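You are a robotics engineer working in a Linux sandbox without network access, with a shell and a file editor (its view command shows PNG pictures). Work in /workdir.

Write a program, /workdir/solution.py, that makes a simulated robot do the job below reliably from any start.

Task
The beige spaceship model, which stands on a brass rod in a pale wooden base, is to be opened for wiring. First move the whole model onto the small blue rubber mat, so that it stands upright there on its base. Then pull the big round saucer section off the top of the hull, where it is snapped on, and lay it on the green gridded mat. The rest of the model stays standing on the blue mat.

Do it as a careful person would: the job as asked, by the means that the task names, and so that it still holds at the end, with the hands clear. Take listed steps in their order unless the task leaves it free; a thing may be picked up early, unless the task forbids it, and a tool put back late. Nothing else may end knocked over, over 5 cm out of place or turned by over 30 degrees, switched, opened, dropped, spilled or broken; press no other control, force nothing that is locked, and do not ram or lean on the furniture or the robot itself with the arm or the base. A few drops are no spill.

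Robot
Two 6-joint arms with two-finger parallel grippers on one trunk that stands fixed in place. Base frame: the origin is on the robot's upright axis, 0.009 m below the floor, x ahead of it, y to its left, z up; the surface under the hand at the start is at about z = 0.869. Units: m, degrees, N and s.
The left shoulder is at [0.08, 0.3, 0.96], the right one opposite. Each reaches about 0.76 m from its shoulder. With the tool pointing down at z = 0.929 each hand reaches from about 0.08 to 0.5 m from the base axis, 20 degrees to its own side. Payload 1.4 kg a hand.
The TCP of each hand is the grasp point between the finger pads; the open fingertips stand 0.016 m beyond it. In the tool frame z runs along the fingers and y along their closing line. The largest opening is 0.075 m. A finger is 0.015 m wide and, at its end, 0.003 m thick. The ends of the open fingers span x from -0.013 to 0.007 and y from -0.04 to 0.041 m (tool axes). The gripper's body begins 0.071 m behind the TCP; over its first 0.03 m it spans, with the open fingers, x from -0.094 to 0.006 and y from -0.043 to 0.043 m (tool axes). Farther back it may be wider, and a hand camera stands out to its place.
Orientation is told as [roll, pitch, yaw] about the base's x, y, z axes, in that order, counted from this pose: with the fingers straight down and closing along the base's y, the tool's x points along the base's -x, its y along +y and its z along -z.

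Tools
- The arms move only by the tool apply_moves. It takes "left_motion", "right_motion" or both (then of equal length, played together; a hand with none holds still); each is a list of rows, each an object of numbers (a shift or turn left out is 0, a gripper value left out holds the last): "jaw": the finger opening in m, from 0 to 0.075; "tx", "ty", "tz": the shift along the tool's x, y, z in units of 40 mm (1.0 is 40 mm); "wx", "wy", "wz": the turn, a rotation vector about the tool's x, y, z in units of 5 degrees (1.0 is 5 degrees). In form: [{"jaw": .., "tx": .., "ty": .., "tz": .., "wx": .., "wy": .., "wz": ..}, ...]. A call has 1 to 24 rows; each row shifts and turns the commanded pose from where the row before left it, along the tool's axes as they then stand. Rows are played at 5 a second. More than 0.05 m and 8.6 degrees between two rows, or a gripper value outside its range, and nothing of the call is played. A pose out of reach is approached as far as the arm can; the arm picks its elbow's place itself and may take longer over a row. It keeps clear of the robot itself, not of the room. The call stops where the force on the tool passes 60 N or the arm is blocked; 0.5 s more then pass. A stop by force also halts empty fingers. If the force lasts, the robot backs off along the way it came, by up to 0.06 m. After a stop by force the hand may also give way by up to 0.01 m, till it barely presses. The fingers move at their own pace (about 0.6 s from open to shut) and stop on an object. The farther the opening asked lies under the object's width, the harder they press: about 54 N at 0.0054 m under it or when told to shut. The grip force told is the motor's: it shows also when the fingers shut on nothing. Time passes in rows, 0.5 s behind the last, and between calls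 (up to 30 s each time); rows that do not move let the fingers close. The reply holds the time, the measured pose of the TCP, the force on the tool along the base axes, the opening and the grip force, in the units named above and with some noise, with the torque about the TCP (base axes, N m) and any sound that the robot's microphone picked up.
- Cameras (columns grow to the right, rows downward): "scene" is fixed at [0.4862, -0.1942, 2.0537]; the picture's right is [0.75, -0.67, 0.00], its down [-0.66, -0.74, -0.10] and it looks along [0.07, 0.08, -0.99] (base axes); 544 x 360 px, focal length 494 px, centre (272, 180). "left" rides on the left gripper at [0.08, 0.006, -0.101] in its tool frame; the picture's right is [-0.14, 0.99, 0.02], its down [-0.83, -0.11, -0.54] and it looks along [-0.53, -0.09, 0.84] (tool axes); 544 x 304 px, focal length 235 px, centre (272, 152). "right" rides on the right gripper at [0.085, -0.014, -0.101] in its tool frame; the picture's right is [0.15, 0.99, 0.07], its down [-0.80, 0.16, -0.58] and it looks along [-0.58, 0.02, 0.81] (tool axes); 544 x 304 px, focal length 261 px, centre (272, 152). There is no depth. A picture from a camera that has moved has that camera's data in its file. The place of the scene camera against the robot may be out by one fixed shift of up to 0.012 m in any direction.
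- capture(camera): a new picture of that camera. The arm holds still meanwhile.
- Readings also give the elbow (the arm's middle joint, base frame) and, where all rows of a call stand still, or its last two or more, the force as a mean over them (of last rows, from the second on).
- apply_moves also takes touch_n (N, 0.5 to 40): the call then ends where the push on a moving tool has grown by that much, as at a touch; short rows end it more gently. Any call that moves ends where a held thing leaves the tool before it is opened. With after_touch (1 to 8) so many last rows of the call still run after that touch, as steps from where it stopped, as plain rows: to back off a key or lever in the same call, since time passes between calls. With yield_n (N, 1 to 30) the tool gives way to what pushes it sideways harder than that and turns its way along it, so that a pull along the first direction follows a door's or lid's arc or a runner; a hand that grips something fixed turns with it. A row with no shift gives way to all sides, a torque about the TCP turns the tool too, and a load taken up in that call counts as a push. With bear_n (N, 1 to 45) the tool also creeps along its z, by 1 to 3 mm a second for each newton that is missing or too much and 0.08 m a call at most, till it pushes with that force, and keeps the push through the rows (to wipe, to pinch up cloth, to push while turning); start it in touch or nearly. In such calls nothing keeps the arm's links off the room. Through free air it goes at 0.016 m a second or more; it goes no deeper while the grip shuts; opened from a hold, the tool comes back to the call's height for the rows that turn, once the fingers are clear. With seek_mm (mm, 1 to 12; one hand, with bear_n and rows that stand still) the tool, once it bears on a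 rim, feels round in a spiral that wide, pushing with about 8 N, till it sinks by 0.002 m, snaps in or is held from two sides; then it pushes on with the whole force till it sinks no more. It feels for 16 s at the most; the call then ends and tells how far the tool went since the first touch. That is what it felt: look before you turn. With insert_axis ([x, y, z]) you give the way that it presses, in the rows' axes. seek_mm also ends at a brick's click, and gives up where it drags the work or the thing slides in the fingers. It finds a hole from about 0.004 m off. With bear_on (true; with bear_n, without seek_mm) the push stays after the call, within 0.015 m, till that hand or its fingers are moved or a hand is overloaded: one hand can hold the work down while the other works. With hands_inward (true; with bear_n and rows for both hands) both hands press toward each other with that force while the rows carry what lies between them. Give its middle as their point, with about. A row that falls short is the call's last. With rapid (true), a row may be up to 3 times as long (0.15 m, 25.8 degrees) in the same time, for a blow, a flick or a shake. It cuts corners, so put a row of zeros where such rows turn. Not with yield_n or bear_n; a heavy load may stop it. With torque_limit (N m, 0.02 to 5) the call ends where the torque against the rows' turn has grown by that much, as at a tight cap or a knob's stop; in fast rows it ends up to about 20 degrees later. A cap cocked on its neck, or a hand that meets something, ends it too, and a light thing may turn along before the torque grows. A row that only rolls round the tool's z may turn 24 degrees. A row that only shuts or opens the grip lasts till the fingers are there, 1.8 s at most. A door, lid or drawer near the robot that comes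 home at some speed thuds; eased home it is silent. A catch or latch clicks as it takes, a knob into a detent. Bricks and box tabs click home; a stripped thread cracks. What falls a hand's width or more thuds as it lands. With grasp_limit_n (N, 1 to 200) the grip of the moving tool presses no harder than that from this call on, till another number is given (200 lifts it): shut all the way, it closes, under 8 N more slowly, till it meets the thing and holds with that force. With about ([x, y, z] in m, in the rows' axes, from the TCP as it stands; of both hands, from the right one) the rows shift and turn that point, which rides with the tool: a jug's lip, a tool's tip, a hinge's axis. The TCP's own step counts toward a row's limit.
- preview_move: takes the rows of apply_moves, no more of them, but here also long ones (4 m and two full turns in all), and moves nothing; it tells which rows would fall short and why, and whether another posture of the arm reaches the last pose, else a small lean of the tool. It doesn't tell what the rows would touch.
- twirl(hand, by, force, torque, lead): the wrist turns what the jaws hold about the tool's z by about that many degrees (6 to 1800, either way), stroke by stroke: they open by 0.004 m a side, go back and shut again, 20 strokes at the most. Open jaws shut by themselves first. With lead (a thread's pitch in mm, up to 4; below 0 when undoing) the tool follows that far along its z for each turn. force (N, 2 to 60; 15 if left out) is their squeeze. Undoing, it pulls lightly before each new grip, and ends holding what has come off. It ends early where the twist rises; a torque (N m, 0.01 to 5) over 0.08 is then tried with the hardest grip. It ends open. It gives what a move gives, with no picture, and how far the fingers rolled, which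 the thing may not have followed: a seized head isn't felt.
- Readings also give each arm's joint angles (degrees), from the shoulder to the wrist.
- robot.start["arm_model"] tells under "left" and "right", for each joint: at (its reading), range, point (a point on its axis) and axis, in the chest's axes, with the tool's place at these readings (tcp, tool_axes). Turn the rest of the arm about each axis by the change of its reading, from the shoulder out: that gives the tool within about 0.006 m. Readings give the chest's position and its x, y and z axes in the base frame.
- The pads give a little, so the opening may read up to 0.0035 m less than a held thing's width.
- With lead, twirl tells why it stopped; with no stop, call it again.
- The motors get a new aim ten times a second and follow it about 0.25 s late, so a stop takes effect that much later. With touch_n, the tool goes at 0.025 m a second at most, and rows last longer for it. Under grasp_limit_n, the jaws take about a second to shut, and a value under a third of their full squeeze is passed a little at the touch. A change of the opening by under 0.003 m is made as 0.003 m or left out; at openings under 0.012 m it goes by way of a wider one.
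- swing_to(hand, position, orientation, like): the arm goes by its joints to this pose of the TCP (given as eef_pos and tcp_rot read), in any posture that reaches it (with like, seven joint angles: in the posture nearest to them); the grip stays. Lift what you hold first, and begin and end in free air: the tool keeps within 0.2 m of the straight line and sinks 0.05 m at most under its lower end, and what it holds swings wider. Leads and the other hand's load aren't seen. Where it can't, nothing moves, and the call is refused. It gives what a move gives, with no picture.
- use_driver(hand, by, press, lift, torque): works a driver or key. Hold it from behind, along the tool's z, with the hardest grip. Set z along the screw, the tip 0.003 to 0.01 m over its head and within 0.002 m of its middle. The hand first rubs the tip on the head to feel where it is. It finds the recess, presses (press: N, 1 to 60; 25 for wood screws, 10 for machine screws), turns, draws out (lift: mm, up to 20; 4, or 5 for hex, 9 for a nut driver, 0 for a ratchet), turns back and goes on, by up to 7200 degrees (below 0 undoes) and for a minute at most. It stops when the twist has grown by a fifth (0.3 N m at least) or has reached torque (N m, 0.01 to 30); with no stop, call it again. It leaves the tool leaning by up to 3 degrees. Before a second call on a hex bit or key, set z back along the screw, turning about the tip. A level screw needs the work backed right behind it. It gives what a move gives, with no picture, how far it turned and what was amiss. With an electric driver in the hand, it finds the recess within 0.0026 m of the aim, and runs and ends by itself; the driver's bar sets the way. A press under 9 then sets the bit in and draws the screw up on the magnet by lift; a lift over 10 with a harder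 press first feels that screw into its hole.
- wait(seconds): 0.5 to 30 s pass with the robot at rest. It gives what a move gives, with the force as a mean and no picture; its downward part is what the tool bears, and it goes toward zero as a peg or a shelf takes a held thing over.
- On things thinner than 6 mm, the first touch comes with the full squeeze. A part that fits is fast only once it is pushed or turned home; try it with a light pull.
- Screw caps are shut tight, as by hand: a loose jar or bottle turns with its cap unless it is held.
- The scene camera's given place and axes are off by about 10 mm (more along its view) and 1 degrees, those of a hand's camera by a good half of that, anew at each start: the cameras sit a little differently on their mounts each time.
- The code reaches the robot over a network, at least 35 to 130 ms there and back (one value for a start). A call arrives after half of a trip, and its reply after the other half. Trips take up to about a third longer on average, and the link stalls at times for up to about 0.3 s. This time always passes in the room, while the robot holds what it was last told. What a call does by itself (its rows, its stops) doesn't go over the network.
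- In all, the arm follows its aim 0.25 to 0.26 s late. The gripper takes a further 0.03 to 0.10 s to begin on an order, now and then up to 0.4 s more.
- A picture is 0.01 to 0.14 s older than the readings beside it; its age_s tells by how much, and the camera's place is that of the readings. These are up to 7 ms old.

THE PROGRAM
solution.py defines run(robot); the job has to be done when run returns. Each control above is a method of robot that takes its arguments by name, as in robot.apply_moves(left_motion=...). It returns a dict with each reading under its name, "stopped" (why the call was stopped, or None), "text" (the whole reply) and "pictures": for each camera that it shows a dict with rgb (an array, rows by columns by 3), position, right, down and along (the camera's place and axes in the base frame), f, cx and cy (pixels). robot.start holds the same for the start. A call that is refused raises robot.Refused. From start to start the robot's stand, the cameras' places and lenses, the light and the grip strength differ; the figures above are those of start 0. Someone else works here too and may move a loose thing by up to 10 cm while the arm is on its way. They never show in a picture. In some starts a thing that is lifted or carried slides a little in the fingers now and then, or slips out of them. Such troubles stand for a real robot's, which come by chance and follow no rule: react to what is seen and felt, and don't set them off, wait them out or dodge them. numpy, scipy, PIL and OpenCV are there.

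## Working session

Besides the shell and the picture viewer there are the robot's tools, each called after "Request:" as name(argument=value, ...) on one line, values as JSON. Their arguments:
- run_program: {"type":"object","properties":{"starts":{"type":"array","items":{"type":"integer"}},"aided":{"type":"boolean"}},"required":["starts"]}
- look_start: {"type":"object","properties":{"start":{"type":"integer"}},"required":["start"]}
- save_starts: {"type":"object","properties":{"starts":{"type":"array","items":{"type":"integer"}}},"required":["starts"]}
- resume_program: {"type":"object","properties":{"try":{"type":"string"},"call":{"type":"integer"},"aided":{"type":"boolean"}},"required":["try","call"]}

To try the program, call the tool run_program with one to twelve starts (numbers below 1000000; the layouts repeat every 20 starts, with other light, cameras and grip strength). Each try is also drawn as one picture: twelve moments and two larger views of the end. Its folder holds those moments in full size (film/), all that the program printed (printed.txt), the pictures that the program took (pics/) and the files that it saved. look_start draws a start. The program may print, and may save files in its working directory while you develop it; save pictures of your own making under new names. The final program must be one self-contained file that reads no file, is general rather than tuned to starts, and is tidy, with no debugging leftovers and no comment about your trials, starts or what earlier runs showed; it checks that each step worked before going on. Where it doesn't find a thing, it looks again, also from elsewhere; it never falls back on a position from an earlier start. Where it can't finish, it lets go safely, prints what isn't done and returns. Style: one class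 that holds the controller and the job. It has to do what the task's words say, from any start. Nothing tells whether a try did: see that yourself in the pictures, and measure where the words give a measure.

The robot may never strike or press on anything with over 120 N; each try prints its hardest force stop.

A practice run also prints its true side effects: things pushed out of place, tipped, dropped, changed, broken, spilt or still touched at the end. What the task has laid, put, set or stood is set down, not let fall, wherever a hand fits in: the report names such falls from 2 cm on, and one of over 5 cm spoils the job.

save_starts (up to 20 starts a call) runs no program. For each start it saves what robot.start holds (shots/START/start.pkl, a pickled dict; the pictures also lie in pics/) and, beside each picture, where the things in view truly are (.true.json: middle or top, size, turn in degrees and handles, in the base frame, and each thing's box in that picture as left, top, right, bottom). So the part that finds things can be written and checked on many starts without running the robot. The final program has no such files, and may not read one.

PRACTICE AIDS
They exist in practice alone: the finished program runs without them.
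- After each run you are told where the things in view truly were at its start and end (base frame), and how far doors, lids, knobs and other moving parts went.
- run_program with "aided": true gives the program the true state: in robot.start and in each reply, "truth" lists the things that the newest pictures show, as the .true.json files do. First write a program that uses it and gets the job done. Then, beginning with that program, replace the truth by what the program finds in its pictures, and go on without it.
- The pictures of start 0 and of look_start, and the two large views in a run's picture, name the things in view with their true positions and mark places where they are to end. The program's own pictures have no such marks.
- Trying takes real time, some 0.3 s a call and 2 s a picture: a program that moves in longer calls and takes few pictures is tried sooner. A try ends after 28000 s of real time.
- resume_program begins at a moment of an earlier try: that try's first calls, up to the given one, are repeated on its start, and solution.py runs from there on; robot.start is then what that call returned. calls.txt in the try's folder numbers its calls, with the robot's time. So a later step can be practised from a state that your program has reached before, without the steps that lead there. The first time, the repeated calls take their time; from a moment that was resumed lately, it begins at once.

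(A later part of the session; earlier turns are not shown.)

Request:
resume_program(try="044_start55507", call=202, aided=true)

```text
start 55507: the program ran to its end; ended at 314 s after 19 calls; force stops 0; side effects: none; picture: runs/051_start55507/film.png
truly, at the start (base frame, m): spaceship model middle [0.749, -0.131, 1.028], turned -86.0 degrees; soldering mat top [0.521, -0.02, 0.859], turned -80.0 degrees; green work mat middle [0.477, -0.394, 0.857], turned -86.0 degrees; soft dusting brush middle [0.587, 0.397, 0.859], turned -116.0 degrees; red paint brush middle [0.669, 0.411, 0.859], turned -92.0 degrees; silicone soldering mat middle [0.521, -0.02, 0.858], turned -86.0 degrees; wiring note middle [0.743, -0.367, 0.856], its own corners [[0.637, -0.311, 0.856], [0.649, -0.44, 0.856], [0.848, -0.423, 0.856], [0.837, -0.293, 0.856]], 100% lying open; sanding block middle [0.608, 0.597, 0.87], turned -86.0 degrees; ribbed paint test plate middle [0.763, 0.441, 0.858], turned -128.0 degrees; black lead middle [0.725, -0.521, 0.859]; red lead middle [0.729, -0.531, 0.859]; hull cover middle [0.718, 0.595, 0.86], turned -86.0 degrees; long crocodile clip middle [0.763, -0.563, 0.858], turned -96.0 degrees; wooden stirring stick middle [0.84, 0.374, 0.856], turned -21.0 degrees
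truly, at the end (base frame, m): spaceship model middle [0.45, 0.002, 1.033], turned -56.0 degrees; soldering mat top [0.521, -0.02, 0.859], turned -80.0 degrees; green work mat middle [0.477, -0.394, 0.857], turned -86.0 degrees; soft dusting brush middle [0.587, 0.397, 0.859], turned -116.0 degrees; sanding block middle [0.608, 0.597, 0.87], turned -86.0 degrees
truly, parts that move: clamp lever turns from 0 (shut) to 42 (open) degrees: -0 at the start, -0 to -0 on the way, -0 at the end
start [0.464, -0.008, 1.043] -56.0 6 H[-0.002  0.053  0.21 ]az71 dip0.2 [-1.1, -1.4, 3.4]
caught [0.45, 0.002, 1.033] -56.0 0 H[0.002 0.002 0.201]az73 dip0.2 [2.7, 2.0, 0.1]
free [0.45, 0.002, 1.033] -56.0 0 H[-0.071 -0.114  0.2  ]az61 dip-0.3 [4.0, 2.0, -0.8]
parked [0.45, 0.002, 1.033] -56.0 0 H[ 0.286 -0.444  0.168]az7 dip22.6 [1.6, 0.2, -1.3]
```

```bash
cd /workdir && ls && wc -l main.py dbg.py && cat main.py
```

```text
F.json
P.json
b1.pkl
b1.py
b2.py
b3.py
b4.py
ba.py
cal.py
d1.py
d10.py
d2.py
d3.py
d4.py
d5.py
d6.py
d7.py
d8.py
d9.py
dbg.py
ds.pkl
ds.py
dv.py
e1.py
ed.py
exp.py
fing.py
fm.py
geo.py
hk.py
hk0.py
hm.py
kin.py
la.py
lag.py
lookopt.py
main.py
main_hand.py
main_v1.py
main_v2.py
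main_v3.py
main_v4.py
main_v5.py
main_v6.py
marg.py
mkt.py
mont.py
o1.txt
o2.txt
off.py
offd.py
offm.py
offm.txt
offp.py
offv.py
pics
pp.sh
rawan.py
runs
sag.py
shots
sm.py
solution.py
start0
t1.py
t2.py
t3.py
tr.py
v
vis.py
 1385 main.py
   89 dbg.py
 1474 total
"""Stand the spaceship model on the blue mat, pull its saucer off and lay that on the green mat.

Poses are 4 x 4 matrices in the base frame; units are m, degrees and N. The model's own frame has
its origin on the bench under the rod, x toward the saucer and z up.
"""
import re
from itertools import product
from types import SimpleNamespace

import cv2
import numpy as np
from scipy.linalg import block_diag
from scipy.optimize import minimize
from scipy.spatial import ConvexHull
from scipy.spatial.transform import Rotation

SIDES = ("left", "right")
OTHER = {"left": "right", "right": "left"}
THINGS = ("model", "saucer", "blue mat", "green mat")
UP = np.array([0.0, 0.0, 1.0])
JOINTS = [0, 1, 3, 4, 5, 6]              # the third of the seven angles read is a dummy
BENCH_GUESS = 0.862                      # where the search begins; the height is then measured
BENCH_AREA = ((0.2, 1.0), (-0.7, 0.7))
CELL = 0.004                             # of the grid laid over the bench
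SEEN = 0.56                              # share of an outline that a picture has to bear out
SEEN_CLOSE = 0.48                        # the same from a hand's camera, which the gripper partly blinds
PLUMB = 1.8                              # a model that seems to lean less than this stands upright

OPEN = 0.075
AJAR = 0.034                             # opened wider, the fingers' roots would hook the wire loop
ROD_GRIP = 50
SAUCER_GRIP = 24                         # thin plastic: it does not stand the full squeeze
SAUCER_WEIGHT = 1.0
STEADY_PULL = 13                         # an arm that rests under more strain counts as blocked
MOST_PULL = 24
MOST_PRESS = 20
CARRY_HEIGHT = 0.03
BRISK = 0.04                             # m a row
WARY = 0.012                             # the same, once something has been met or lost from sight
STANDOFF = 0.12                          # a grasp is begun and ended this far back
WIRE_REACH = 0.15                        # drawn back this far, a hand that has caught the wire pulls on it
RIM_GRIP = 0.063                         # from the saucer's middle to the TCP
RIM_CLEAR = 0.148                        # the same, with the fingers drawn clear of it
RIM_ROLL = {"left": -90, "right": 90}    # one finger over the rim and one under it
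ROD_HEIGHT = 0.202
ROD_ANGLES = (60, 65, 55, 70, 75, 50, 80, 85, 90)  # to the hull's axis: these lead through the loop

MAT_SIZES = {"blue": (0.19, 0.11, 0.005), "green": (0.30, 0.22, 0.003)}
BASE_TURN = 111.8                        # the wooden base's long side, from the hull's axis
BASE_CORE = list(product((-0.03, 0.03), (-0.05, 0, 0.05), (0.02, 0.05)))  # points well inside it
MIDDLE = np.array([-0.02, -0.008, 0.0])  # between the middles of the base and of the whole model
SEAT = np.array([0.113, 0.0, 0.368])     # the saucer's middle while it is snapped on
LYING_HEIGHT = 0.028                     # the same, over the bench, while it lies by itself


# ---------------------------------------------------------------- geometry

def pose(position=(0, 0, 0), axes=None):
    T = np.eye(4)
    T[:3, 3] = position
    if axes is not None:
        T[:3, :3] = axes
    return T


def turn(axis, degrees):
    return pose(axes=Rotation.from_euler(axis, degrees, degrees=True).as_matrix())


def apply(T, points):
    return np.asarray(points, float) @ T[:3, :3].T + T[:3, 3]


def heading(vector):
    return np.degrees(np.arctan2(vector[1], vector[0]))


def wrap(degrees, period=360):
    return (degrees + period / 2) % period - period / 2


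def upright(T):
    return pose(T[:3, 3]) @ turn("z", heading(T[:, 0]))


def difference(A, B):
    """The shift and the rotation vector (radians) that lead from pose A to pose B."""
    return np.r_[B[:3, 3] - A[:3, 3], Rotation.from_matrix(B[:3, :3] @ A[:3, :3].T).as_rotvec()]


def apart(A, B):
    """The distance and the angle between two poses."""
    step = difference(A, B)
    return np.array([np.linalg.norm(step[:3]), np.degrees(np.linalg.norm(step[3:]))])


def lean(T):
    return apart(T, upright(T))[1]


def displaced(T, step, pivot):
    """A pose turned about the pivot and then shifted; step is as difference gives it."""
    return pose(pivot + step[:3], Rotation.from_rotvec(step[3:]).as_matrix()) @ pose(-pivot) @ T


def between(A, B, share):
    return displaced(A, share * difference(A, B), A[:3, 3])


def grasp_at(point, azimuth, beyond, dip=0, roll=0):
    """The tool aimed at a point, dip degrees under level, with its TCP that far beyond the point."""
    return (pose(point) @ turn("z", azimuth) @ pose((beyond, 0, 0))
            @ turn("y", 90 + dip) @ turn("z", roll))


def backed(T, distance):
    """The tool drawn back on the level."""
    return pose(-distance * turn("z", heading(T[:, 2]))[:3, 0]) @ T


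def raised(T, height):
    return pose(height * UP) @ T


def at_height(T, z):
    return raised(T, z - T[2, 3])


def way_in(T):
    """Poses on the way to a grasp, from its end."""
    return [backed(T, distance) for distance in (0, STANDOFF / 2, STANDOFF)]


def way_up(T):
    """Poses that take the saucer up from its seat and clear of the hull."""
    return [raised(backed(T, distance), 0.055) for distance in (0.04, STANDOFF)]


def ring(centre, radius):
    angles = np.arange(16) * np.pi / 8
    return centre + radius * np.c_[np.cos(angles), np.sin(angles), np.zeros(16)]


def box(xs, ys, zs):
    return np.array(list(product(xs, ys, zs)), float)


# ---------------------------------------------------------------- shapes

def shape_of(solids, lines=(), least=180):
    """Convex solids (by their corners) and closed lines on them, each with the way it faces.

    least: so many points of its outline have to be in view for it to be known in a picture.
    """
    return SimpleNamespace(
        solids=solids, lines=lines, least=least, corners=np.vstack(solids + [line for line, _ in lines]),
        faces=[np.unique(ConvexHull(solid).equations.round(6), axis=0) for solid in solids])


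def rod_at(height):
    """The rod's middle at a height: it leans a little."""
    return np.array([0.009, -0.03, 0.0]) * (0.28 - height) + height * UP


def hull_parts():
    base = apply(pose((0.0015, -0.0085, 0)) @ turn("z", BASE_TURN),
                 box((-0.1055, 0.1055), (-0.057, 0.057), (0, 0.07)))
    rod = np.vstack([ring(rod_at(z), 0.005) for z in np.linspace(0.07, 0.288, 6)])
    angles = np.linspace(0, np.pi, 13)
    across, down = (np.sign(v) * np.abs(v) ** 0.8 for v in (np.cos(angles), np.sin(angles)))
    hull = np.vstack([np.c_[np.full(13, x), width * across, 0.343 - depth * down] for x, width, depth in (
        (-0.2055, 0.02, 0.0225), (-0.16, 0.03, 0.032), (-0.11, 0.033, 0.043), (-0.055, 0.038, 0.0515),
        (0, 0.04, 0.055), (0.055, 0.039, 0.0535), (0.109, 0.031, 0.043))])
    wings = np.vstack([box((x,), (-y, y), (0.341, 0.343))
                       for x, y in ((-0.001, 0.035), (-0.036, 0.072), (-0.087, 0.0685), (-0.181, 0.024))])
    tape = box((-0.198, -0.143), (-0.01, 0.014), (0.343,))[[0, 1, 3, 2]]
    collar = ring(rod_at(0.288), 0.01)
    return [rod, base, hull, wings], [(base[[1, 3, 7, 5]], UP), (tape, UP), (collar, -UP)]


def saucer_parts(middle):
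    def rings(*profile):
        return [ring(middle + z * UP, radius) for radius, z in profile]

    lens = rings((0.111, -0.0035), (0.111, 0.005), (0.07, -0.013), (0.07, 0.0125), (0.03, -0.0205), (0.03, 0.0195))
    dome = rings((0.03, 0.0195), (0.03, 0.0205), (0.015, 0.027))
    band = rings((0.0845, 0.008), (0.0755, 0.01))
    return [np.vstack(lens), np.vstack(dome)], [(line, UP) for line in band]


def whole_parts():
    neck = box((0.004, 0.085), (-0.031, 0.031), (0.343, 0.36))
    (hull, hull_lines), (saucer, saucer_lines) = hull_parts(), saucer_parts(SEAT)
    return hull + saucer + [neck], hull_lines + saucer_lines


def hand_solids(opening):
    """What the gripper covers in its own camera's picture, in the tool frame."""
    y = opening / 2
    finger = np.vstack([box((-0.01, 0.007), (y, y + 0.003), (0.016,)),
                        box((-0.055, 0.007), (y, y + 0.024), (-0.053,)),
                        box((-0.07, 0.007), (y, y + 0.024), (-0.071, -0.09))])
    return [finger, finger * (1, -1, 1), box((-0.094, 0.008), (-0.05, 0.05), (-0.1, -0.071))]


HULL = shape_of(*hull_parts())
WHOLE = shape_of(*whole_parts())
SAUCER = shape_of(*saucer_parts(np.zeros(3)), least=110)
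DISC = shape_of(SAUCER.solids[:1], least=55)  # the saucer, whichever side is up
WIRE = shape_of([box((-0.118, 0.033), (-0.044, 0), (0.1, 0.3)), box((-0.215, -0.08), (-0.005, 0.005), (0.235, 0.3))])
FINGER_EDGE = np.array([(-0.0655, 0.038, -0.071), (-0.0067, 0.038, 0.0135), (0.0074, 0.038, 0.0135),
                        (0.0074, 0.04, 0.0135), (0.0074, 0.045, -0.014), (0.0074, 0.0613, -0.054),
                        (0.0074, 0.0613, -0.071), (0.0074, 0.038, -0.071)])
FINGERS = shape_of([], [(FINGER_EDGE * (1, sign, 1), np.array([1.0, 0, 0])) for sign in (1, -1)])
HAND_BALLS = np.array(  # x, y, z and radius, in the tool frame: fingers, rail, motors and camera
    [(x, y * sign, z, r) for sign in (1, -1) for x, y, z, r in (
        (-0.003, 0.038, 0.009, 0.008), (-0.012, 0.04, -0.022, 0.015),
        (-0.012, 0.046, -0.06, 0.018), (-0.05, 0.046, -0.06, 0.018))]
    + [(x, y, -0.09, 0.02) for x in (-0.012, -0.044, -0.076) for y in (-0.044, -0.015, 0.015, 0.044)]
    + [(-0.044, 0, -0.13, 0.035), (-0.044, 0, -0.17, 0.04), (0.04, 0, -0.125, 0.012), (0.088, 0, -0.11, 0.022)])


def hidden_by(shape, points, eye):
    """Which points lie behind one of the shape's solids, as seen from the eye.

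    The rays are slim cones: an edge that only just shows would be taken for the nearer one.
    """
    hidden, rays = np.zeros(len(points), bool), eye - points
    widening = 0.025 * np.linalg.norm(rays, axis=1, keepdims=True)
    for faces in shape.faces:
        rate = rays @ faces[:, :3].T - widening
        cross = -(points @ faces[:, :3].T + faces[:, 3] + 0.0015) / np.where(np.abs(rate) < 1e-9, 1e-9, rate)
        hidden |= np.where(rate < 0, cross, 0).max(1, initial=0) < np.where(rate < 0, 1, cross).min(1, initial=1)
    return hidden


def screened(screens, points, eye):
    """Which points lie behind one of some balls (x, y, z, radius), as seen from the eye."""
    rays, centres = points - eye, screens[:, :3] - eye
    lengths = np.linalg.norm(rays, axis=1, keepdims=True)
    along = rays / lengths @ centres.T
    return ((along > 0) & (along < lengths) & ((centres ** 2).sum(1) - along ** 2 < screens[:, 3] ** 2)).any(1)


def placed(shape, T):
    """A shape's solids in the base frame; none where its pose isn't known."""
    return [] if T is None else [apply(T, solid) for solid in shape.solids]


def obstacle(shape, T):
    """The face planes of a shape's solids in the base frame."""
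    return [faces @ np.linalg.inv(T) for faces in shape.faces]


# ---------------------------------------------------------------- pictures

def camera_pose(picture):
    axes = Rotation.from_matrix(np.c_[picture["right"], picture["down"], picture["along"]])
    return pose(picture["position"], axes.as_matrix())


def view_of(picture, camera, screens=()):
    """A picture with its camera's pose, its edges, a mask of the part to be used and the arms' balls."""
    rgb = np.asarray(picture["rgb"], np.float32) / 255
    lab = cv2.GaussianBlur(cv2.cvtColor(rgb, cv2.COLOR_RGB2Lab), (0, 0), 0.9)
    gx, gy = (cv2.Sobel(lab, cv2.CV_32F, *order, scale=0.125) for order in ((1, 0), (0, 1)))
    power = (gx * gx + gy * gy).sum(2)
    noise = float(np.clip(4 * np.percentile(power, 30), 0.1, 1.5))
    # Edge directions are kept as doubled angles, so that polarity and contrast hardly matter.
    grain = np.dstack([(gx * gx - gy * gy).sum(2), 2 * (gx * gy).sum(2)]) / (power + noise)[..., None]
    free = np.zeros(power.shape, np.uint8)
    free[2:-2, 2:-2] = 1
    return SimpleNamespace(rgb=rgb, grain=grain, contrast=np.sqrt(power), free=free, f=picture["f"],
                           eye=camera[:3, 3], axes=camera[:3, :3], screens=np.reshape(screens, (-1, 4)),
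                           centre=np.float32([picture["cx"], picture["cy"]]) - 0.5)


def project(view, points):
    local = (points - view.eye) @ view.axes
    return view.centre + view.f * local[..., :2] / np.maximum(local[..., 2:], 0.005)


def depth_of(view, points):
    return (points - view.eye) @ view.axes[:, 2]


def sample(image, pixels, how=cv2.INTER_LINEAR):
    return cv2.remap(image, np.ascontiguousarray(pixels, np.float32), None, how)


def without(view, solids, margin=3):
    """The view with the part masked that some solids cover."""
    free = view.free.copy()
    for solid in solids:
        ahead = solid[depth_of(view, solid) > 0.005]
        if len(ahead) > 2:
            border = cv2.convexHull(project(view, ahead).round().astype(np.int32))
            cv2.fillConvexPoly(free, border, 0)
            cv2.polylines(free, [border], True, 0, 2 * margin)
    return SimpleNamespace(**{**vars(view), "free": free})


def open_bench(view, solids):
    """The view without those parts of the bench that the arms and some solids hide."""
    cube = box(*[(-1, 1)] * 3)
    return without(view, solids + [ball[:3] + (ball[3] + 0.004) * cube for ball in view.screens])


def outline(view, shape, T, step):
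    """Points every few pixels along those edges of a shape that the view would show."""
    corners, eye = apply(T, shape.corners), apply(np.linalg.inv(T), view.eye)
    pixels, depth = project(view, corners), depth_of(view, corners)
    loops, first = [], 0
    for solid in shape.solids:
        ids = first + np.flatnonzero(depth[first:first + len(solid)] > 0.01)
        if len(ids) > 2:
            loops.append(ids[cv2.convexHull(pixels[ids].astype(np.float32), returnPoints=False)[:, 0]])
        first += len(solid)
    for line, facing in shape.lines:
        ids, ray = first + np.arange(len(line)), eye - line.mean(0)
        if ray @ facing > 0.15 * np.linalg.norm(ray) and depth[ids].min() > 0.01:
            loops.append(ids)
        first += len(line)
    points, along = [np.zeros((0, 3))], [np.zeros((0, 2))]
    for loop in loops:
        lengths = np.linalg.norm(pixels[np.roll(loop, -1)] - pixels[loop], axis=1)
        ends = np.cumsum(lengths)
        at = np.arange(step / 2, ends[-1], step)
        k = np.searchsorted(ends, at)
        a, b, s = loop[k], np.roll(loop, -1)[k], 1 - (ends[k] - at) / lengths[k]
< truncated lines 405-1149 >
...    def cost(change):
            return max(abs(wrap(now + change + BASE_TURN - self.mats["blue"][2], 180)), 30) + 0.3 * abs(change)

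        def holding(side, rod, model):
            return self.posture(side, way_in(model @ rod), obstacle(self.shape, model)[1:])

        rated = []
        for angle, beyond, side in product(ROD_ANGLES, (0.014, 0.006), SIDES):
            rod = grasp_at(rod_at(ROD_HEIGHT), angle, beyond)
            q = holding(side, rod, self.model)
            if q is not None:
                rated.append((abs(angle - ROD_ANGLES[0]) + 3 * max(0, 42 - q[2]) - 1800 * beyond, side, rod))
        grasps = [(side, rod) for _, side, rod in sorted(rated, key=lambda item: item[0])]
        changes = sorted(range(-90, 91, 10), key=cost)
        for bend, change in [*product([50], changes[:4]), *product([40, 0], changes)]:
            goal = self.goal(now + change)
            grasp = next((grasp for grasp in grasps if holding(*grasp, goal) is not None), None)
            if grasp and (self.shape is HULL or self.plan_pull(goal, bend)):
                return *grasp, now + change
        raise RuntimeError("no hand can carry the model to the blue mat")

    # ------------------------------------------------------------ the steps

    def approach(self, side, grasp, opening):
        """Bring the fingers round a place on the model, led by the hand's own camera."""
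        target = self.model @ grasp
        if not self.travel(side, inverse(self.arms[side], backed(target, STANDOFF))):
            return False
        for distance in (STANDOFF, 0.05, 0, 0, 0, None):
            relative = self.register(side) if self.held or not self.model_moved() else None
            if relative is None:
                break
            target, miss = self.model @ grasp, np.abs(apply(np.linalg.inv(relative), grasp[:3, 3]))
            if np.all(miss < np.array([0.006, 0.0025, 0.005]) * (2 if distance is None else 1)):
                return True
            if distance == STANDOFF:
                self.set_jaw(side, opening)
            if distance is None or not self.move(side, backed(target, distance), 0.012):
                break
            self.settle(side, 0.004 if distance else 0.002)
        self.move(side, backed(target, STANDOFF), 0.015)
        self.set_jaw(side, OPEN)
        return False

    def take(self, side, grasp, what):
        """Grasp the rod or the saucer's rim, and check by the opening that it is held."""
        if not self.approach(side, grasp, AJAR if what == "rod" else OPEN):
            return False
        self.held[side] = what
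        self.set_jaw(side, 0.0, ROD_GRIP if what == "rod" else SAUCER_GRIP)
        if self.gripping(side):
            return True
        self.let_go(side, grasp)
        return False

    def let_go(self, side, grasp):
        """Take the strain off a hand, open it and draw it back the way it came to its grasp."""
        if self.arms[side].load:
            self.bear(side, 0.0)
        firm, rod = self.gripping(side), self.held.pop(side) == "rod"
        self.set_jaw(side, AJAR if rod else OPEN, SAUCER_GRIP)
        if rod:
            self.see_model("scene", self.look("scene"))  # it may have rocked to a new rest
        start = self.model @ grasp if firm else self.aimed(side)
        self.move(side, start, 0.008)
        self.settle(side, 0.005)
        if not rod:
            self.move(side, backed(start, STANDOFF), 0.015)
        elif not self.leave_rod(side, start):
            self.shed_wire(side, grasp)
        self.set_jaw(side, OPEN)

    def leave_rod(self, side, start):
        """Draw a hand back through the wire loop, farther than that reaches. False where the model follows."""
        for distance in (WIRE_REACH / 2, WIRE_REACH):
            self.move(side, backed(start, distance), 0.015)
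            if self.model_moved():
                return False
        return True

    def shed_wire(self, side, grasp):
        """Slacken the loop that has caught on a gripper, and roll the shut hand so that it drops off."""
        for roll in (90, -90, 105, None):
            start = self.standing(self.model) @ grasp
            self.move(side, backed(start, 0.05), 0.012)
            if roll is None:
                self.held[side] = "wire"
                raise RuntimeError(f"the wire loop is caught on the {side} hand")
            self.set_jaw(side, 0.0, SAUCER_GRIP)
            if self.reading[side + "_grip_width"] < 0.004:
                start = start @ turn("z", roll)
                self.move(side, backed(start, 0.05))
            else:
                self.set_jaw(side, AJAR)
            if self.leave_rod(side, start):
                return

    def lift(self, side):
        """Take over the model's weight, whatever it is, till it leaves the bench."""
        height = self.tool(side)[2, 3]
        for load in np.arange(5.0, 17.0):
            if not self.bear(side, load) or not self.gripping(side):
                return False
            if self.tool(side)[2, 3] > height + 0.01:
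                return (self.move(side, raised(self.aimed(side), CARRY_HEIGHT - 0.006), 0.006, load - 1.5)
                        and self.settle(side, 0.005))
        return False

    def carry(self, side, azimuth):
        """Carry the model low over the bench, leg by leg, watching it and the mat. Gives the last hold."""
        first = hold = np.linalg.inv(self.model) @ self.tool(side)
        going = self.lift(side)
        if going:
            self.arms[side].bias[1] -= 1.0  # the shoulder's friction turns round as the arm draws in
        for _ in range(20):
            hold = self.track(side, hold)
            if not (going and self.gripping(side) and np.all(apart(first, hold) < (0.024, 12))):
                break
            now, goal = upright(self.aimed(side) @ np.linalg.inv(hold)), self.goal(azimuth)
            left = apart(at_height(now, goal[2, 3]), goal)
            if np.all(left < (0.004, 3)):
                self.model = goal
                self.move(side, goal @ hold, 0.004)
                self.settle(side, 0.006)
                break
            leg = at_height(between(now, goal, 1 / np.ceil(max(left / (0.05, 15)))), self.bench + CARRY_HEIGHT)
            going = self.move(side, leg @ hold, 0.012) and self.settle(side, 0.005)
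        return hold

    def set_down(self, side, hold):
        """Let the bench take the model's weight, and right the model where it has come to lean."""
        for _ in range(3):
            if self.gripping(side):
                self.move(side, self.standing(self.model) @ hold, 0.004, 0.0)
                hold = self.track(side, hold)
            if lean(self.model) < PLUMB:
                break
        self.model = self.standing(self.model)

    def move_model(self):
        side, rod, azimuth = self.plan_carry()
        self.park(OTHER[side], [between(self.model, self.goal(azimuth), share) for share in (0.5, 1)])
        if self.take(side, rod, "rod"):
            self.set_down(side, self.carry(side, azimuth))
            self.let_go(side, rod)

    def tug(self, side, peak):
        """Pull upward with that force for a moment, while the other hand presses down."""
        rising = np.arange(peak, self.arms[side].load, -1.0)[::-1]
        forces = np.r_[rising, peak, np.arange(peak, STEADY_PULL, -1.5), min(peak, STEADY_PULL)]
        rows = {}
        for hand, loads in ((side, forces), (OTHER[side], -np.minimum(forces + 2, MOST_PRESS))):
            arm = self.arms[hand]
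            rows[hand] = [row for load in loads for row in advance(arm, arm.aim, arm.bias, load)]
        count = max(map(len, rows.values()))
        return self.play({hand: own + [{"tx": 0.0}] * (count - len(own)) for hand, own in rows.items()})

    def pull(self, side):
        """Tug ever harder till the saucer comes off. True where it is then in the hand."""
        holder, start = OTHER[side], self.aimed(side)
        height, post = self.tool(side)[2, 3], self.tool(holder)
        for peak in np.arange(4.0, MOST_PULL, 1.5):
            played = self.tug(side, peak)
            drift = np.abs(difference(post, self.tool(holder))[:3])
            firm = self.gripping(side) and self.gripping(holder) and np.all(drift < (0.015, 0.015, 0.035))
            if re.search("heard:.*pop", self.reading["text"]) or (firm and self.tool(side)[2, 3] > height + 0.04):
                self.shape = HULL
            if self.shape is HULL or not (played and firm):
                break
        off = self.shape is HULL and self.gripping(side)
        if off:
            sprung = self.tool(side)[2, 3] > height + 0.06
            for target in way_up(start)[int(sprung):]:
                self.insist(side, target, 0.02, SAUCER_WEIGHT)
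                self.settle(side, 0.012)
        elif self.gripping(side):
            self.bear(side, 0.0)
        else:
            self.resume(side)
        self.bear(holder, 0.0)
        return off

    def bring(self, side, down):
        """Take the held saucer across, high above the bench, and then down to just over its place."""
        start = self.aimed(side)
        swing = turn("z", heading(down[:, 2]) - heading(start[:, 2])) @ pose(axes=start[:3, :3])
        high = at_height(pose(down[:3, 3]) @ swing, min(start[2, 3], down[2, 3] + 0.33))
        for target in (high, raised(down, 0.06)):
            self.insist(side, target, 0.018)

    def lay(self, side, hold, down):
        """Centre the held saucer over the green mat and lower it till the mat bears it."""
        other = self.arms[OTHER[side]]
        self.bring(side, down)
        for _ in range(3):
            self.settle(side, 0.005)
            if not self.gripping(side):
                break
            view, tool = self.look("scene"), self.tool(side)
            guess = tool @ np.linalg.inv(hold)
            seen, share = fit(without(view, placed(HULL, self.model)), SAUCER, guess, tool[:3, 3], 0.009, (5, 5, 10))
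            self.saucer = seen if share > SEEN else guess
            hold = np.linalg.inv(self.saucer) @ tool
            self.see_mat("green", view)
            fresh = self.plan_lay(side, self.mats["green"], self.model,
                                  balls(other, other.aim), np.linalg.inv(hold)[:3, 3])
            if fresh is None or apart(down, fresh)[0] < 0.012:
                break
            down = fresh
            self.insist(side, raised(down, 0.06), 0.012)
        if not self.insist(side, down, 0.006, 0.0):  # never opened in the air: it goes down where it is
            self.insist(side, at_height(self.aimed(side), down[2, 3]), 0.006, 0.0)
        self.saucer = pose(np.r_[(self.tool(side) @ np.linalg.inv(hold))[:2, 3], self.bench + LYING_HEIGHT])

    def leave_saucer(self, side):
        """Open the fingers and draw them off the lying saucer, to the side if need be; only then rise."""
        self.held.pop(side)
        for opening in (0.04, 0.055, OPEN):
            self.set_jaw(side, opening, SAUCER_GRIP)
        arm, start = self.arms[side], self.aimed(side)
        for swing in (0, 10, -10, 20, -20, 30, -30):
            end = turn("z", swing) @ start
            end[:2, 3] = self.saucer[:2, 3]
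            if inverse(arm, backed(end, RIM_CLEAR), arm.aim) is not None:
                self.move(side, backed(end, RIM_CLEAR), 0.012)
                self.see_saucer(self.look("scene"))
                if self.saucer is None or np.linalg.norm((self.tool(side) - self.saucer)[:2, 3]) > RIM_CLEAR - 0.024:
                    break
        self.move(side, raised(self.aimed(side), 0.08))

    def open_model(self):
        plan = self.plan_pull(self.model)
        if plan is None:
            self.move_model()
            return
        side, rim, rod, down = plan
        if not self.travel(side, inverse(self.arms[side], backed(self.model @ rim, STANDOFF))):
            self.park(side)
        if not self.take(OTHER[side], rod, "rod"):
            return
        if self.take(side, rim, "saucer"):
            hold = np.linalg.inv(self.model @ pose(SEAT)) @ self.tool(side)
            if self.pull(side):
                self.lay(side, hold, down)
                self.leave_saucer(side)
            else:
                self.let_go(side, rim)
        self.let_go(OTHER[side], rod)
        self.park_both()

    def fetch_saucer(self):
        """Slide a finger under the rim of a saucer that lies elsewhere, and lay it on the green mat."""
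        for side in self.nearest_first(self.saucer):
            here, down = (self.plan_lay(side, place, self.model) for place in (self.saucer[:3, 3], self.mats["green"]))
            if here is None or down is None:
                continue
            rim = at_height(backed(here, 0.012), self.bench + 0.048)
            if not self.travel(side, inverse(self.arms[side], raised(backed(rim, 0.075), 0.08))):
                continue
            if all(self.move(side, backed(rim, distance), 0.008) and self.settle(side) for distance in (0.075, 0)):
                self.set_jaw(side, 0.0, SAUCER_GRIP)
            self.held[side] = "saucer"
            if self.insist(side, raised(rim, 0.08), 0.008, SAUCER_WEIGHT):
                self.lay(side, grasp_at(np.zeros(3), 0, -RIM_GRIP - 0.01, roll=RIM_ROLL[side]), down)
            self.leave_saucer(side)
            self.park(side)
            return
        raise RuntimeError("no hand can take up the saucer where it lies")

    def get_ready(self):
        for side in SIDES:
            self.move(side, raised(self.aimed(side), 0.08), 0.04)
            self.park(side)
            self.calibrate(side)

    def next_step(self):
        """Look how things stand. Gives the first step that is still to do, or None."""
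        self.survey(THINGS)
        if not self.model_placed():
            return self.move_model
        if self.shape is WHOLE:
            return self.open_model
        return None if self.saucer_placed() else self.fetch_saucer

    def work(self):
        self.get_ready()
        self.survey(["model"])
        near, far = self.nearest_first(self.model)
        self.look_closely(far)
        self.park(far)
        self.look_closely(near)
        tries = {self.move_model: 6, self.open_model: 5, self.fetch_saucer: 3}
        while tries.get(step := self.next_step()):
            tries[step] -= 1
            step()

    def run(self):
        try:
            self.work()
        except (RuntimeError, self.robot.Refused) as trouble:
            print("Stopped:", trouble)
        self.park_both()
        undone = [what for what, done in (("the model is not seen standing on the blue mat", self.model_placed()),
                                          ("the saucer is still on the hull", self.shape is HULL),
                                          ("the saucer is not seen lying on the green mat", self.saucer_placed()))
                  if not done]
        print("Not done: " + "; ".join(undone) if undone else "Done.")


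def run(robot):
    ModelOpener(robot).run()
```

```bash
cd /workdir && sed -n 300,680p main.py
```

```text
    return SimpleNamespace(**{**vars(view), "free": free})


def open_bench(view, solids):
    """The view without those parts of the bench that the arms and some solids hide."""
    cube = box(*[(-1, 1)] * 3)
    return without(view, solids + [ball[:3] + (ball[3] + 0.004) * cube for ball in view.screens])


def outline(view, shape, T, step):
    """Points every few pixels along those edges of a shape that the view would show."""
    corners, eye = apply(T, shape.corners), apply(np.linalg.inv(T), view.eye)
    pixels, depth = project(view, corners), depth_of(view, corners)
    loops, first = [], 0
    for solid in shape.solids:
        ids = first + np.flatnonzero(depth[first:first + len(solid)] > 0.01)
        if len(ids) > 2:
            loops.append(ids[cv2.convexHull(pixels[ids].astype(np.float32), returnPoints=False)[:, 0]])
        first += len(solid)
    for line, facing in shape.lines:
        ids, ray = first + np.arange(len(line)), eye - line.mean(0)
        if ray @ facing > 0.15 * np.linalg.norm(ray) and depth[ids].min() > 0.01:
            loops.append(ids)
        first += len(line)
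    points, along = [np.zeros((0, 3))], [np.zeros((0, 2))]
    for loop in loops:
        lengths = np.linalg.norm(pixels[np.roll(loop, -1)] - pixels[loop], axis=1)
        ends = np.cumsum(lengths)
        at = np.arange(step / 2, ends[-1], step)
        k = np.searchsorted(ends, at)
        a, b, s = loop[k], np.roll(loop, -1)[k], 1 - (ends[k] - at) / lengths[k]
        s = s * depth[a] / (s * depth[a] + (1 - s) * depth[b])
        points.append(corners[a] + s[:, None] * (corners[b] - corners[a]))
        along.append(pixels[b] - pixels[a])
    points, along = np.vstack(points), np.vstack(along)
    pixels = project(view, points)
    keep = (np.abs(pixels - view.centre) < view.centre + 40).all(1)
    keep[keep] = ~hidden_by(shape, apply(np.linalg.inv(T), points[keep]), eye)
    keep[keep] = ~screened(view.screens, points[keep], view.eye)
    angle = np.arctan2(along[keep, 0], -along[keep, 1])
    return SimpleNamespace(points=points[keep], pixels=pixels[keep], normal=np.c_[np.cos(angle), np.sin(angle)],
                           grain=np.c_[np.cos(2 * angle), np.sin(2 * angle)])


def match(view, edge, reach):
    """For each outline point, the distance to a like edge in the picture, and the belief in it."""
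    offsets = np.arange(-np.ceil(2.5 * reach) - 1, np.ceil(2.5 * reach) + 1.1, 0.5)
    across = edge.pixels[:, None] + offsets[:, None] * edge.normal[:, None]
    likeness = np.maximum((sample(view.grain, across) * edge.grain[:, None]).sum(2), 0)
    likeness *= sample(view.free, across, cv2.INTER_NEAREST)
    contrast = sample(view.contrast, across, cv2.INTER_CUBIC)
    peak = (contrast[:, 1:-1] >= contrast[:, 2:]) & (contrast[:, 1:-1] > contrast[:, :-2])
    weight = (likeness ** 3 * np.sqrt(np.clip(contrast, 0, 6)))[:, 1:-1] * peak
    weight *= np.exp(-0.5 * (offsets[1:-1] / reach) ** 2)
    total = weight.sum(1)
    return weight @ offsets[1:-1] / (total + 1e-9), total / (total + 0.15)


def soft_edges(view, blur):
    return cv2.GaussianBlur(view.grain * view.free[..., None], (0, 0), blur)


def agreement(view, field, edge, steps, pivot):
    """How well an outline lies on the picture's edges after each of many displacements."""
    every = 1 + len(edge.points) // 220
    levers = (edge.points[::every] - pivot).T.astype(np.float32)
    turns = (view.axes.T @ Rotation.from_rotvec(steps[:, 3:]).as_matrix()).astype(np.float32)
    local = turns @ levers + ((pivot + steps[:, :3] - view.eye) @ view.axes).astype(np.float32)[..., None]
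    pixels = (view.f * local[:, :2] / np.maximum(local[:, 2:], 0.005)).transpose(0, 2, 1) + view.centre
    found = sample(field, pixels).reshape(len(steps), -1)
    return found @ edge.grain[::every].astype(np.float32).ravel() / levers.shape[1]


def refine(view, shape, T, guess, pivot, spread):
    """Draw a pose onto the edges near it."""
    for reach in (3, 2, 2, 1.4, 1.4, 1, 1, 1, 1):
        edge = outline(view, shape, T, 3)
        if len(edge.points) < 10:
            break
        gap, belief = match(view, edge, reach)
        slope = np.stack([((project(view, edge.points + 1e-4 * axis) - edge.pixels) * edge.normal).sum(1)
                          for axis in np.eye(3)], 1) * 1e4
        J = np.c_[slope, np.cross(edge.points - pivot, slope)] * spread
        drift = difference(pose(pivot), T @ np.linalg.inv(guess) @ pose(pivot)) / spread
        W = J.T * belief / (2 * reach ** 2)
        T = displaced(T, spread * np.linalg.solve(W @ J + np.eye(6), W @ gap - drift), pivot)
    return T


def support(view, shape, T):
    """The evidence for a pose, and the share of its visible outline that the picture bears out."""
    edge = outline(view, shape, T, 3)
    if len(edge.points) < 10:
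        return 0.0, 0.0
    matched = match(view, edge, 1)[1].sum()
    visible = int(sample(view.free, edge.pixels[None], cv2.INTER_NEAREST).sum())
    return matched - 0.25 * visible, matched / max(visible, shape.least)


def likeliest(view, shape, poses):
    """The pose with the most evidence, and the share of its outline that is borne out."""
    (_, share), T = max(((support(view, shape, T), T) for T in poses), key=lambda item: item[0])
    return T, share


def fit(view, shape, guess, pivot, shift, swing):
    """The likeliest pose near a guess that may be out by shift, and by swing about the pivot."""
    spread = np.r_[np.ones(3) * shift, np.ones(3) * np.radians(swing)]
    edge = outline(view, shape, guess, 6)
    if len(edge.points) < 15:
        return guess, 0.0
    random = np.random.default_rng(0)
    draws = random.normal(size=(12000, 6))
    for blur, keep, scatter in ((3.5, 120, 0.25), (2.2, 80, 0.12), (1.2, 300, 0)):
        score = agreement(view, soft_edges(view, blur), edge, draws * spread, pivot)
        draws = draws[np.argsort(0.003 * (draws ** 2).sum(1) - score)[:keep]]
        if scatter:
            draws = np.vstack([draws, np.repeat(draws, 50, 0) + scatter * random.normal(size=(50 * keep, 6))])
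    results = [refine(view, shape, guess, guess, pivot, spread)]
    while len(draws) and len(results) < 7:
        results.append(refine(view, shape, displaced(guess, draws[0] * spread, pivot), guess, pivot, spread))
        draws = draws[np.linalg.norm(draws - draws[0], axis=1) > 0.8]
    return likeliest(view, shape, results)


def search(view, shape, height, tilt):
    """The likeliest pose of the standing model anywhere on the bench."""
    field, tile = soft_edges(view, 3), 0.2
    offsets = np.linspace(-tile / 2, tile / 2, 19)
    steps = np.c_[box(offsets, offsets, (0,)), np.zeros((len(offsets) ** 2, 3))]
    found = []
    for x, y in product(*(np.arange(low + tile / 2, high, tile) for low, high in BENCH_AREA)):
        here = []
        for azimuth in range(0, 360, 8):
            T = pose((x, y, height)) @ turn("z", azimuth)
            edge = outline(view, shape, T, 12)
            if len(edge.points) > 25:
                score = agreement(view, field, edge, steps, T[:3, 3]) * np.sqrt(len(edge.points))
                here.append((score.max(), pose(steps[score.argmax(), :3]) @ T))
        found += sorted(here, key=lambda item: -item[0])[:3]
    best = sorted(found, key=lambda item: -item[0])[:6]
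    fits = [fit(view, shape, T, apply(T, shape.corners.mean(0)), 0.014, (tilt, tilt, 5))[0] for _, T in best]
    return likeliest(view, shape, fits) if fits else (None, 0.0)


def bench_grid(height):
    x, y = np.meshgrid(*(np.arange(low, high, CELL) for low, high in BENCH_AREA))
    return np.dstack([x, y, np.full(x.shape, height)])


def pale_parts(view, points, bench):
    """For a grid of points: 1 where the picture is paler than the bench, else -1; 0 where it is masked."""
    rgb = cv2.GaussianBlur(view.rgb, (0, 0), 1.2)
    paleness = rgb.min(2) / (rgb.max(2) + 0.3)
    around, pixels = project(view, bench_grid(bench)), project(view, points)
    usual = sample(paleness, around)[sample(view.free, around) > 0]
    return np.sign(sample(paleness, pixels) - np.median(np.r_[usual, 1]) - 0.06) * sample(view.free, pixels)


def find_disc(view, height):
    """The pose of a saucer that lies anywhere: a round patch, paler than the bench; or None."""
    grid = bench_grid(height)
    votes = pale_parts(view, grid, height)
    radius = np.hypot(*np.meshgrid(*[np.arange(-40, 41) * CELL] * 2))
    kernel = np.where(radius < 0.105, 1.0, -0.3 * ((radius > 0.12) & (radius < 0.15)))
    score = cv2.filter2D(votes, -1, kernel, borderType=cv2.BORDER_CONSTANT)
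    for _ in range(4):
        place = grid.reshape(-1, 3)[score.argmax()]
        T, share = fit(view, DISC, pose(place), place, (0.015, 0.015, 0.004), (9, 9, 8))
        inside = (votes != 0) & (np.linalg.norm(grid - T[:3, 3], axis=2) < 0.1)
        if share > SEEN + 0.2 and votes[inside].sum() > 0.5 * max(inside.sum(), 1000):
            return T
        score[np.linalg.norm(grid - place, axis=2) < 0.08] = -np.inf
    return None


def find_mat(view, colour, height, known):
    """A mat's place, heading and scale from the pixels of its colour; None where it isn't seen.

    Masked pixels count neither way. A known mat that is mostly hidden is taken to have moved
    only where its colour shows outside its old outline.
    """
    red, green, blue = np.log(cv2.GaussianBlur(view.rgb, (0, 0), 0.7) + 0.02).transpose(2, 0, 1)
    margins = ((blue - red - 0.2, green - red - 0.05, blue - green) if colour == "blue"
               else (green - red - 0.02, green - blue - 0.04, 2 * green - red - blue - 0.2))
    grid = bench_grid(height)
    votes = sample(np.clip(np.min(margins, axis=0) / 0.05, -1, 1) * view.free, project(view, grid))
    size = np.array(MAT_SIZES[colour][:2])

    def cover(mat, x, y):
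        c, s = np.cos(np.radians(mat[2])), np.sin(np.radians(mat[2]))
        u, v = c * (x - mat[0]) + s * (y - mat[1]), c * (y - mat[1]) - s * (x - mat[0])
        return np.prod([np.clip((half - np.abs(w)) / CELL + 0.5, 0, 1)
                        for half, w in zip(mat[3] * size / 2, (u, v))], axis=0) * CELL ** 2 / size.prod()

    def score(mat, lowest=-1):
        return float((cover(mat, grid[..., 0], grid[..., 1]) * np.maximum(votes, lowest)).sum())

    scale = 1.0 if known is None else known[3]
    patch = np.meshgrid(*[np.arange(-50, 51) * CELL] * 2)
    places = []
    for angle in range(0, 180, 6):
        _, value, _, at = cv2.minMaxLoc(cv2.filter2D(votes, -1, cover((0, 0, angle, scale), *patch),
                                                     borderType=cv2.BORDER_CONSTANT)
                                        - cv2.filter2D(np.maximum(votes, 0), -1,
                                                       cover((0, 0, angle, 1.5 * scale), *patch)
                                                       - cover((0, 0, angle, 1.15 * scale), *patch)))
        places.append((value, np.r_[grid[at[1], at[0], :2], angle, scale]))
    start = max(places, key=lambda item: item[0])[1]
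    unit = np.array([0.01, 0.01, 4, 0.05 if known is None else 0.0])
    mat = start + unit * minimize(lambda d: 0.001 * d @ d - score(start + unit * d), np.zeros(4),
                                  method="Powell", options={"xtol": 0.02, "ftol": 1e-3}).x
    mat[3] = np.clip(mat[3], 0.88, 1.12)
    if known is None:
        return mat if score(mat) > 0.5 else None
    if score(mat) > max(score(known) + 0.03, 0.05) and (score(mat) > 0.3 or score(mat, 0) > score(known, 0) + 0.02):
        return mat
    return known if score(known) > -0.03 or score(known, 0) > 0.03 else None


def mat_pose(mat, height):
    return pose((mat[0], mat[1], height)) @ turn("z", mat[2])


# ---------------------------------------------------------------- arms

def links_of(model, chest):
    """An arm's kinematics as its readings have them."""
    axes = np.array(model["axis"])[JOINTS] @ chest[:3, :3].T
    tool = Rotation.from_matrix(np.transpose(model["tool_axes"])).as_matrix()
    return SimpleNamespace(at=np.array(model["at"])[JOINTS], limits=np.array(model["range"])[JOINTS].T,
                           points=apply(chest, np.array(model["point"])[JOINTS]),
                           axes=axes / np.linalg.norm(axes, axis=1)[:, None], tool=chest @ pose(model["tcp"], tool))


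def arm_of(model, chest):
    """An arm's kinematics, to be corrected by what its camera shows, and the state of its control.

    aim: the joint angles wanted; command: those told to the soft joints, which also hold the
    bias (steady error) and the give under load (the upward force that the tool is to exert).
    """
    nominal = links_of(model, chest)
    return SimpleNamespace(**vars(nominal), nominal=nominal, camera=None,
                           aim=nominal.at, command=nominal.at, bias=np.zeros(6), load=0.0)


def chain(arm, q):
    """The tool's pose, and a point on each joint's axis and the axis itself."""
    T, points, axes = np.eye(4), [], []
    turns = Rotation.from_rotvec(arm.axes * np.radians(q - arm.at)[:, None]).as_matrix()
    for point, axis, R in zip(arm.points, arm.axes, turns):
        points.append(apply(T, point))
        axes.append(T[:3, :3] @ axis)
        T = T @ pose(point - R @ point, R)
    return T @ arm.tool, np.array(points), np.array(axes)


def forward(arm, q):
    return chain(arm, q)[0]


def jacobian(arm, q):
    """The tool's pose, and its shift and turn for a radian of each joint."""
    tool, points, axes = chain(arm, q)
    return tool, np.c_[np.cross(axes, tool[:3, 3] - points), axes].T


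def first_doubt(arm):
    """The covariance of an arm's errors: the zero of each joint (radians), and a shift of the whole.

    The tool's place is read best while it points down; its wrist joints are the least exact.
    """
    spread = np.diag(np.r_[np.radians([0.8, 0.7, 0.7, 3, 3, 3]), 0.007, 0.007, 0.007])
    spread[6:, :6] = -jacobian(arm, np.array([0, 15, 108, 57, 90, 0]))[1][:3] @ spread[:6, :6]
    return spread @ spread.T


def inverse(arm, T, q=None):
    """The joint angles for a tool pose, nearest to q; None where it is out of reach."""
    if q is None:
        wrist = apply(T, (-0.044, 0, -0.166)) - arm.points[0]
        q = np.array([arm.axes[0, 2] * heading(wrist), 10, 110, -20, 90, 0])
    weights = np.array([1, 1, 1, 0.2, 0.2, 0.2])
    for _ in range(40):
        tool, J = jacobian(arm, q)
        error, J = weights * difference(tool, T), weights[:, None] * J
        if np.linalg.norm(error) < 2e-4:
            return q
        step = np.degrees(J.T @ np.linalg.solve(J @ J.T + 3e-5 * np.eye(6), error))
        q = np.clip(q + step * min(1, 25 / np.abs(step).max()), *arm.limits)
    return None


def easy(arm, q):
    """Whether a posture leaves room for corrections and for the joints' give."""
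    return q is not None and bool(np.all((q > arm.limits[0] + (40, 25, 34, 14, 16, 5))
                                         & (q < arm.limits[1] - (60, 10, 9, 6, 16, 5))))


def give(arm, q, load):
    """The lead that the joints' command needs for the tool to press upward with that force."""
    return np.degrees(jacobian(arm, q)[1][2] * load / (80, 80, 80, 10, 10, 10))


def balls(arm, q):
    """Balls (x, y, z, radius) that fill the hand and the links."""
    tool, points, axes = chain(arm, q)
    wrist = apply(tool, (-0.044, 0, -0.166))
    motor = wrist + 0.062 * axes[4] * np.sign((points[4] - wrist) @ axes[4])
    links = np.vstack([np.linspace(points[1], points[2], 5)[1:], np.linspace(points[2], points[3], 6)[1:], motor])
    return np.vstack([np.c_[apply(tool, HAND_BALLS[:, :3]), HAND_BALLS[:, 3]],
                      np.c_[links, np.full(len(links), 0.037)]])


def clearance(own, obstacles, others=None):
    """The least gap between an arm's balls and convex obstacles or another arm's balls."""
    gaps = [((own[:, :3] @ faces[:, :3].T + faces[:, 3]).max(1) - own[:, 3]).min() for faces in obstacles]
    if others is not None:
        gaps.append((np.linalg.norm(own[:, None, :3] - others[:, :3], axis=2) - own[:, 3:] - others[:, 3]).min())
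    return min(gaps, default=1.0)


def paced(arm, path, speed, least):
    """One posture a row along a joint path, at speed (m a row), easing in and out."""
    poses = [forward(arm, q) for q in path]
    costs = [max(*(apart(a, b) / (speed, min(7, 300 * speed))), np.abs(p - q).max() / 8, 1e-6)
             for a, b, p, q in zip(poses, poses[1:], path, path[1:])]
    marks = np.r_[0, np.cumsum(costs)]
    count = max(least, int(np.ceil(marks[-1])) + (2 if marks[-1] > 1 else 0))
    paces = np.minimum(np.minimum(np.arange(count) + 1, count - np.arange(count)), 3)
    at = marks[-1] * np.cumsum(paces) / paces.sum()
    return np.transpose([np.interp(at, marks, angles) for angles in np.transpose(path)])


def row_between(A, B):
    step = difference(np.eye(4), np.linalg.inv(A) @ B)
    return dict(zip(("tx", "ty", "tz", "wx", "wy", "wz"),
                    map(float, np.r_[step[:3] / 0.04, np.degrees(step[3:]) / 5])))


def advance(arm, aim, bias, load):
    """Set the next state of an arm's control, and give the rows that lead there."""
    command = np.clip(aim + bias + give(arm, aim, load), arm.limits[0] + 1, arm.limits[1] - 1)
    parts = 1 + int(max(apart(forward(arm, arm.command), forward(arm, command)) / (0.047, 8.2)))
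    poses = [forward(arm.nominal, q) for q in np.linspace(arm.command, command, parts + 1)]
    arm.aim, arm.command, arm.bias, arm.load = aim, command, bias, load
    return list(map(row_between, poses, poses[1:]))


class ModelOpener:
    """The controller and the job.

    Every step ends with its load set down and the hands empty, whether it has worked or not.
    A RuntimeError, raised between two steps, tells that the job cannot go on.
    """

    def __init__(self, robot):
        self.robot = robot
        self.reading = robot.start
        chest = pose(self.reading["chest position"], np.transpose(self.reading["chest axes"]))
        self.arms = {side: arm_of(self.reading["arm_model"][side], chest) for side in SIDES}
        self.scene_fix = np.eye(4)  # corrects the scene camera's given pose
        self.doubt = block_diag(np.diag([0.02, 0.02, 0.007]) ** 2, *map(first_doubt, self.arms.values()))
        self.bench = BENCH_GUESS
        self.model = None           # the model's pose, and its shape with or without the saucer
        self.shape = WHOLE
        self.saucer = None          # the saucer's pose where it lies by itself
        self.mats = {"blue": None, "green": None}
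        self.held = {}              # "rod", "saucer" or "wire", for each hand that is not free
        self.pace = BRISK           # of an empty hand

    # ------------------------------------------------------------ moving

    def read_tool(self, side):
        axes = Rotation.from_euler("xyz", self.reading[side + "_tcp_rot"], degrees=True).as_matrix()
        return pose(self.reading[side + "_eef_pos"], axes @ np.diag([-1.0, 1, -1]))

    def joints(self, side):
        read = np.array(self.reading[side + "_joint angles"])[JOINTS]
        exact = inverse(self.arms[side].nominal, self.read_tool(side), read)
        return read if exact is None else exact
```

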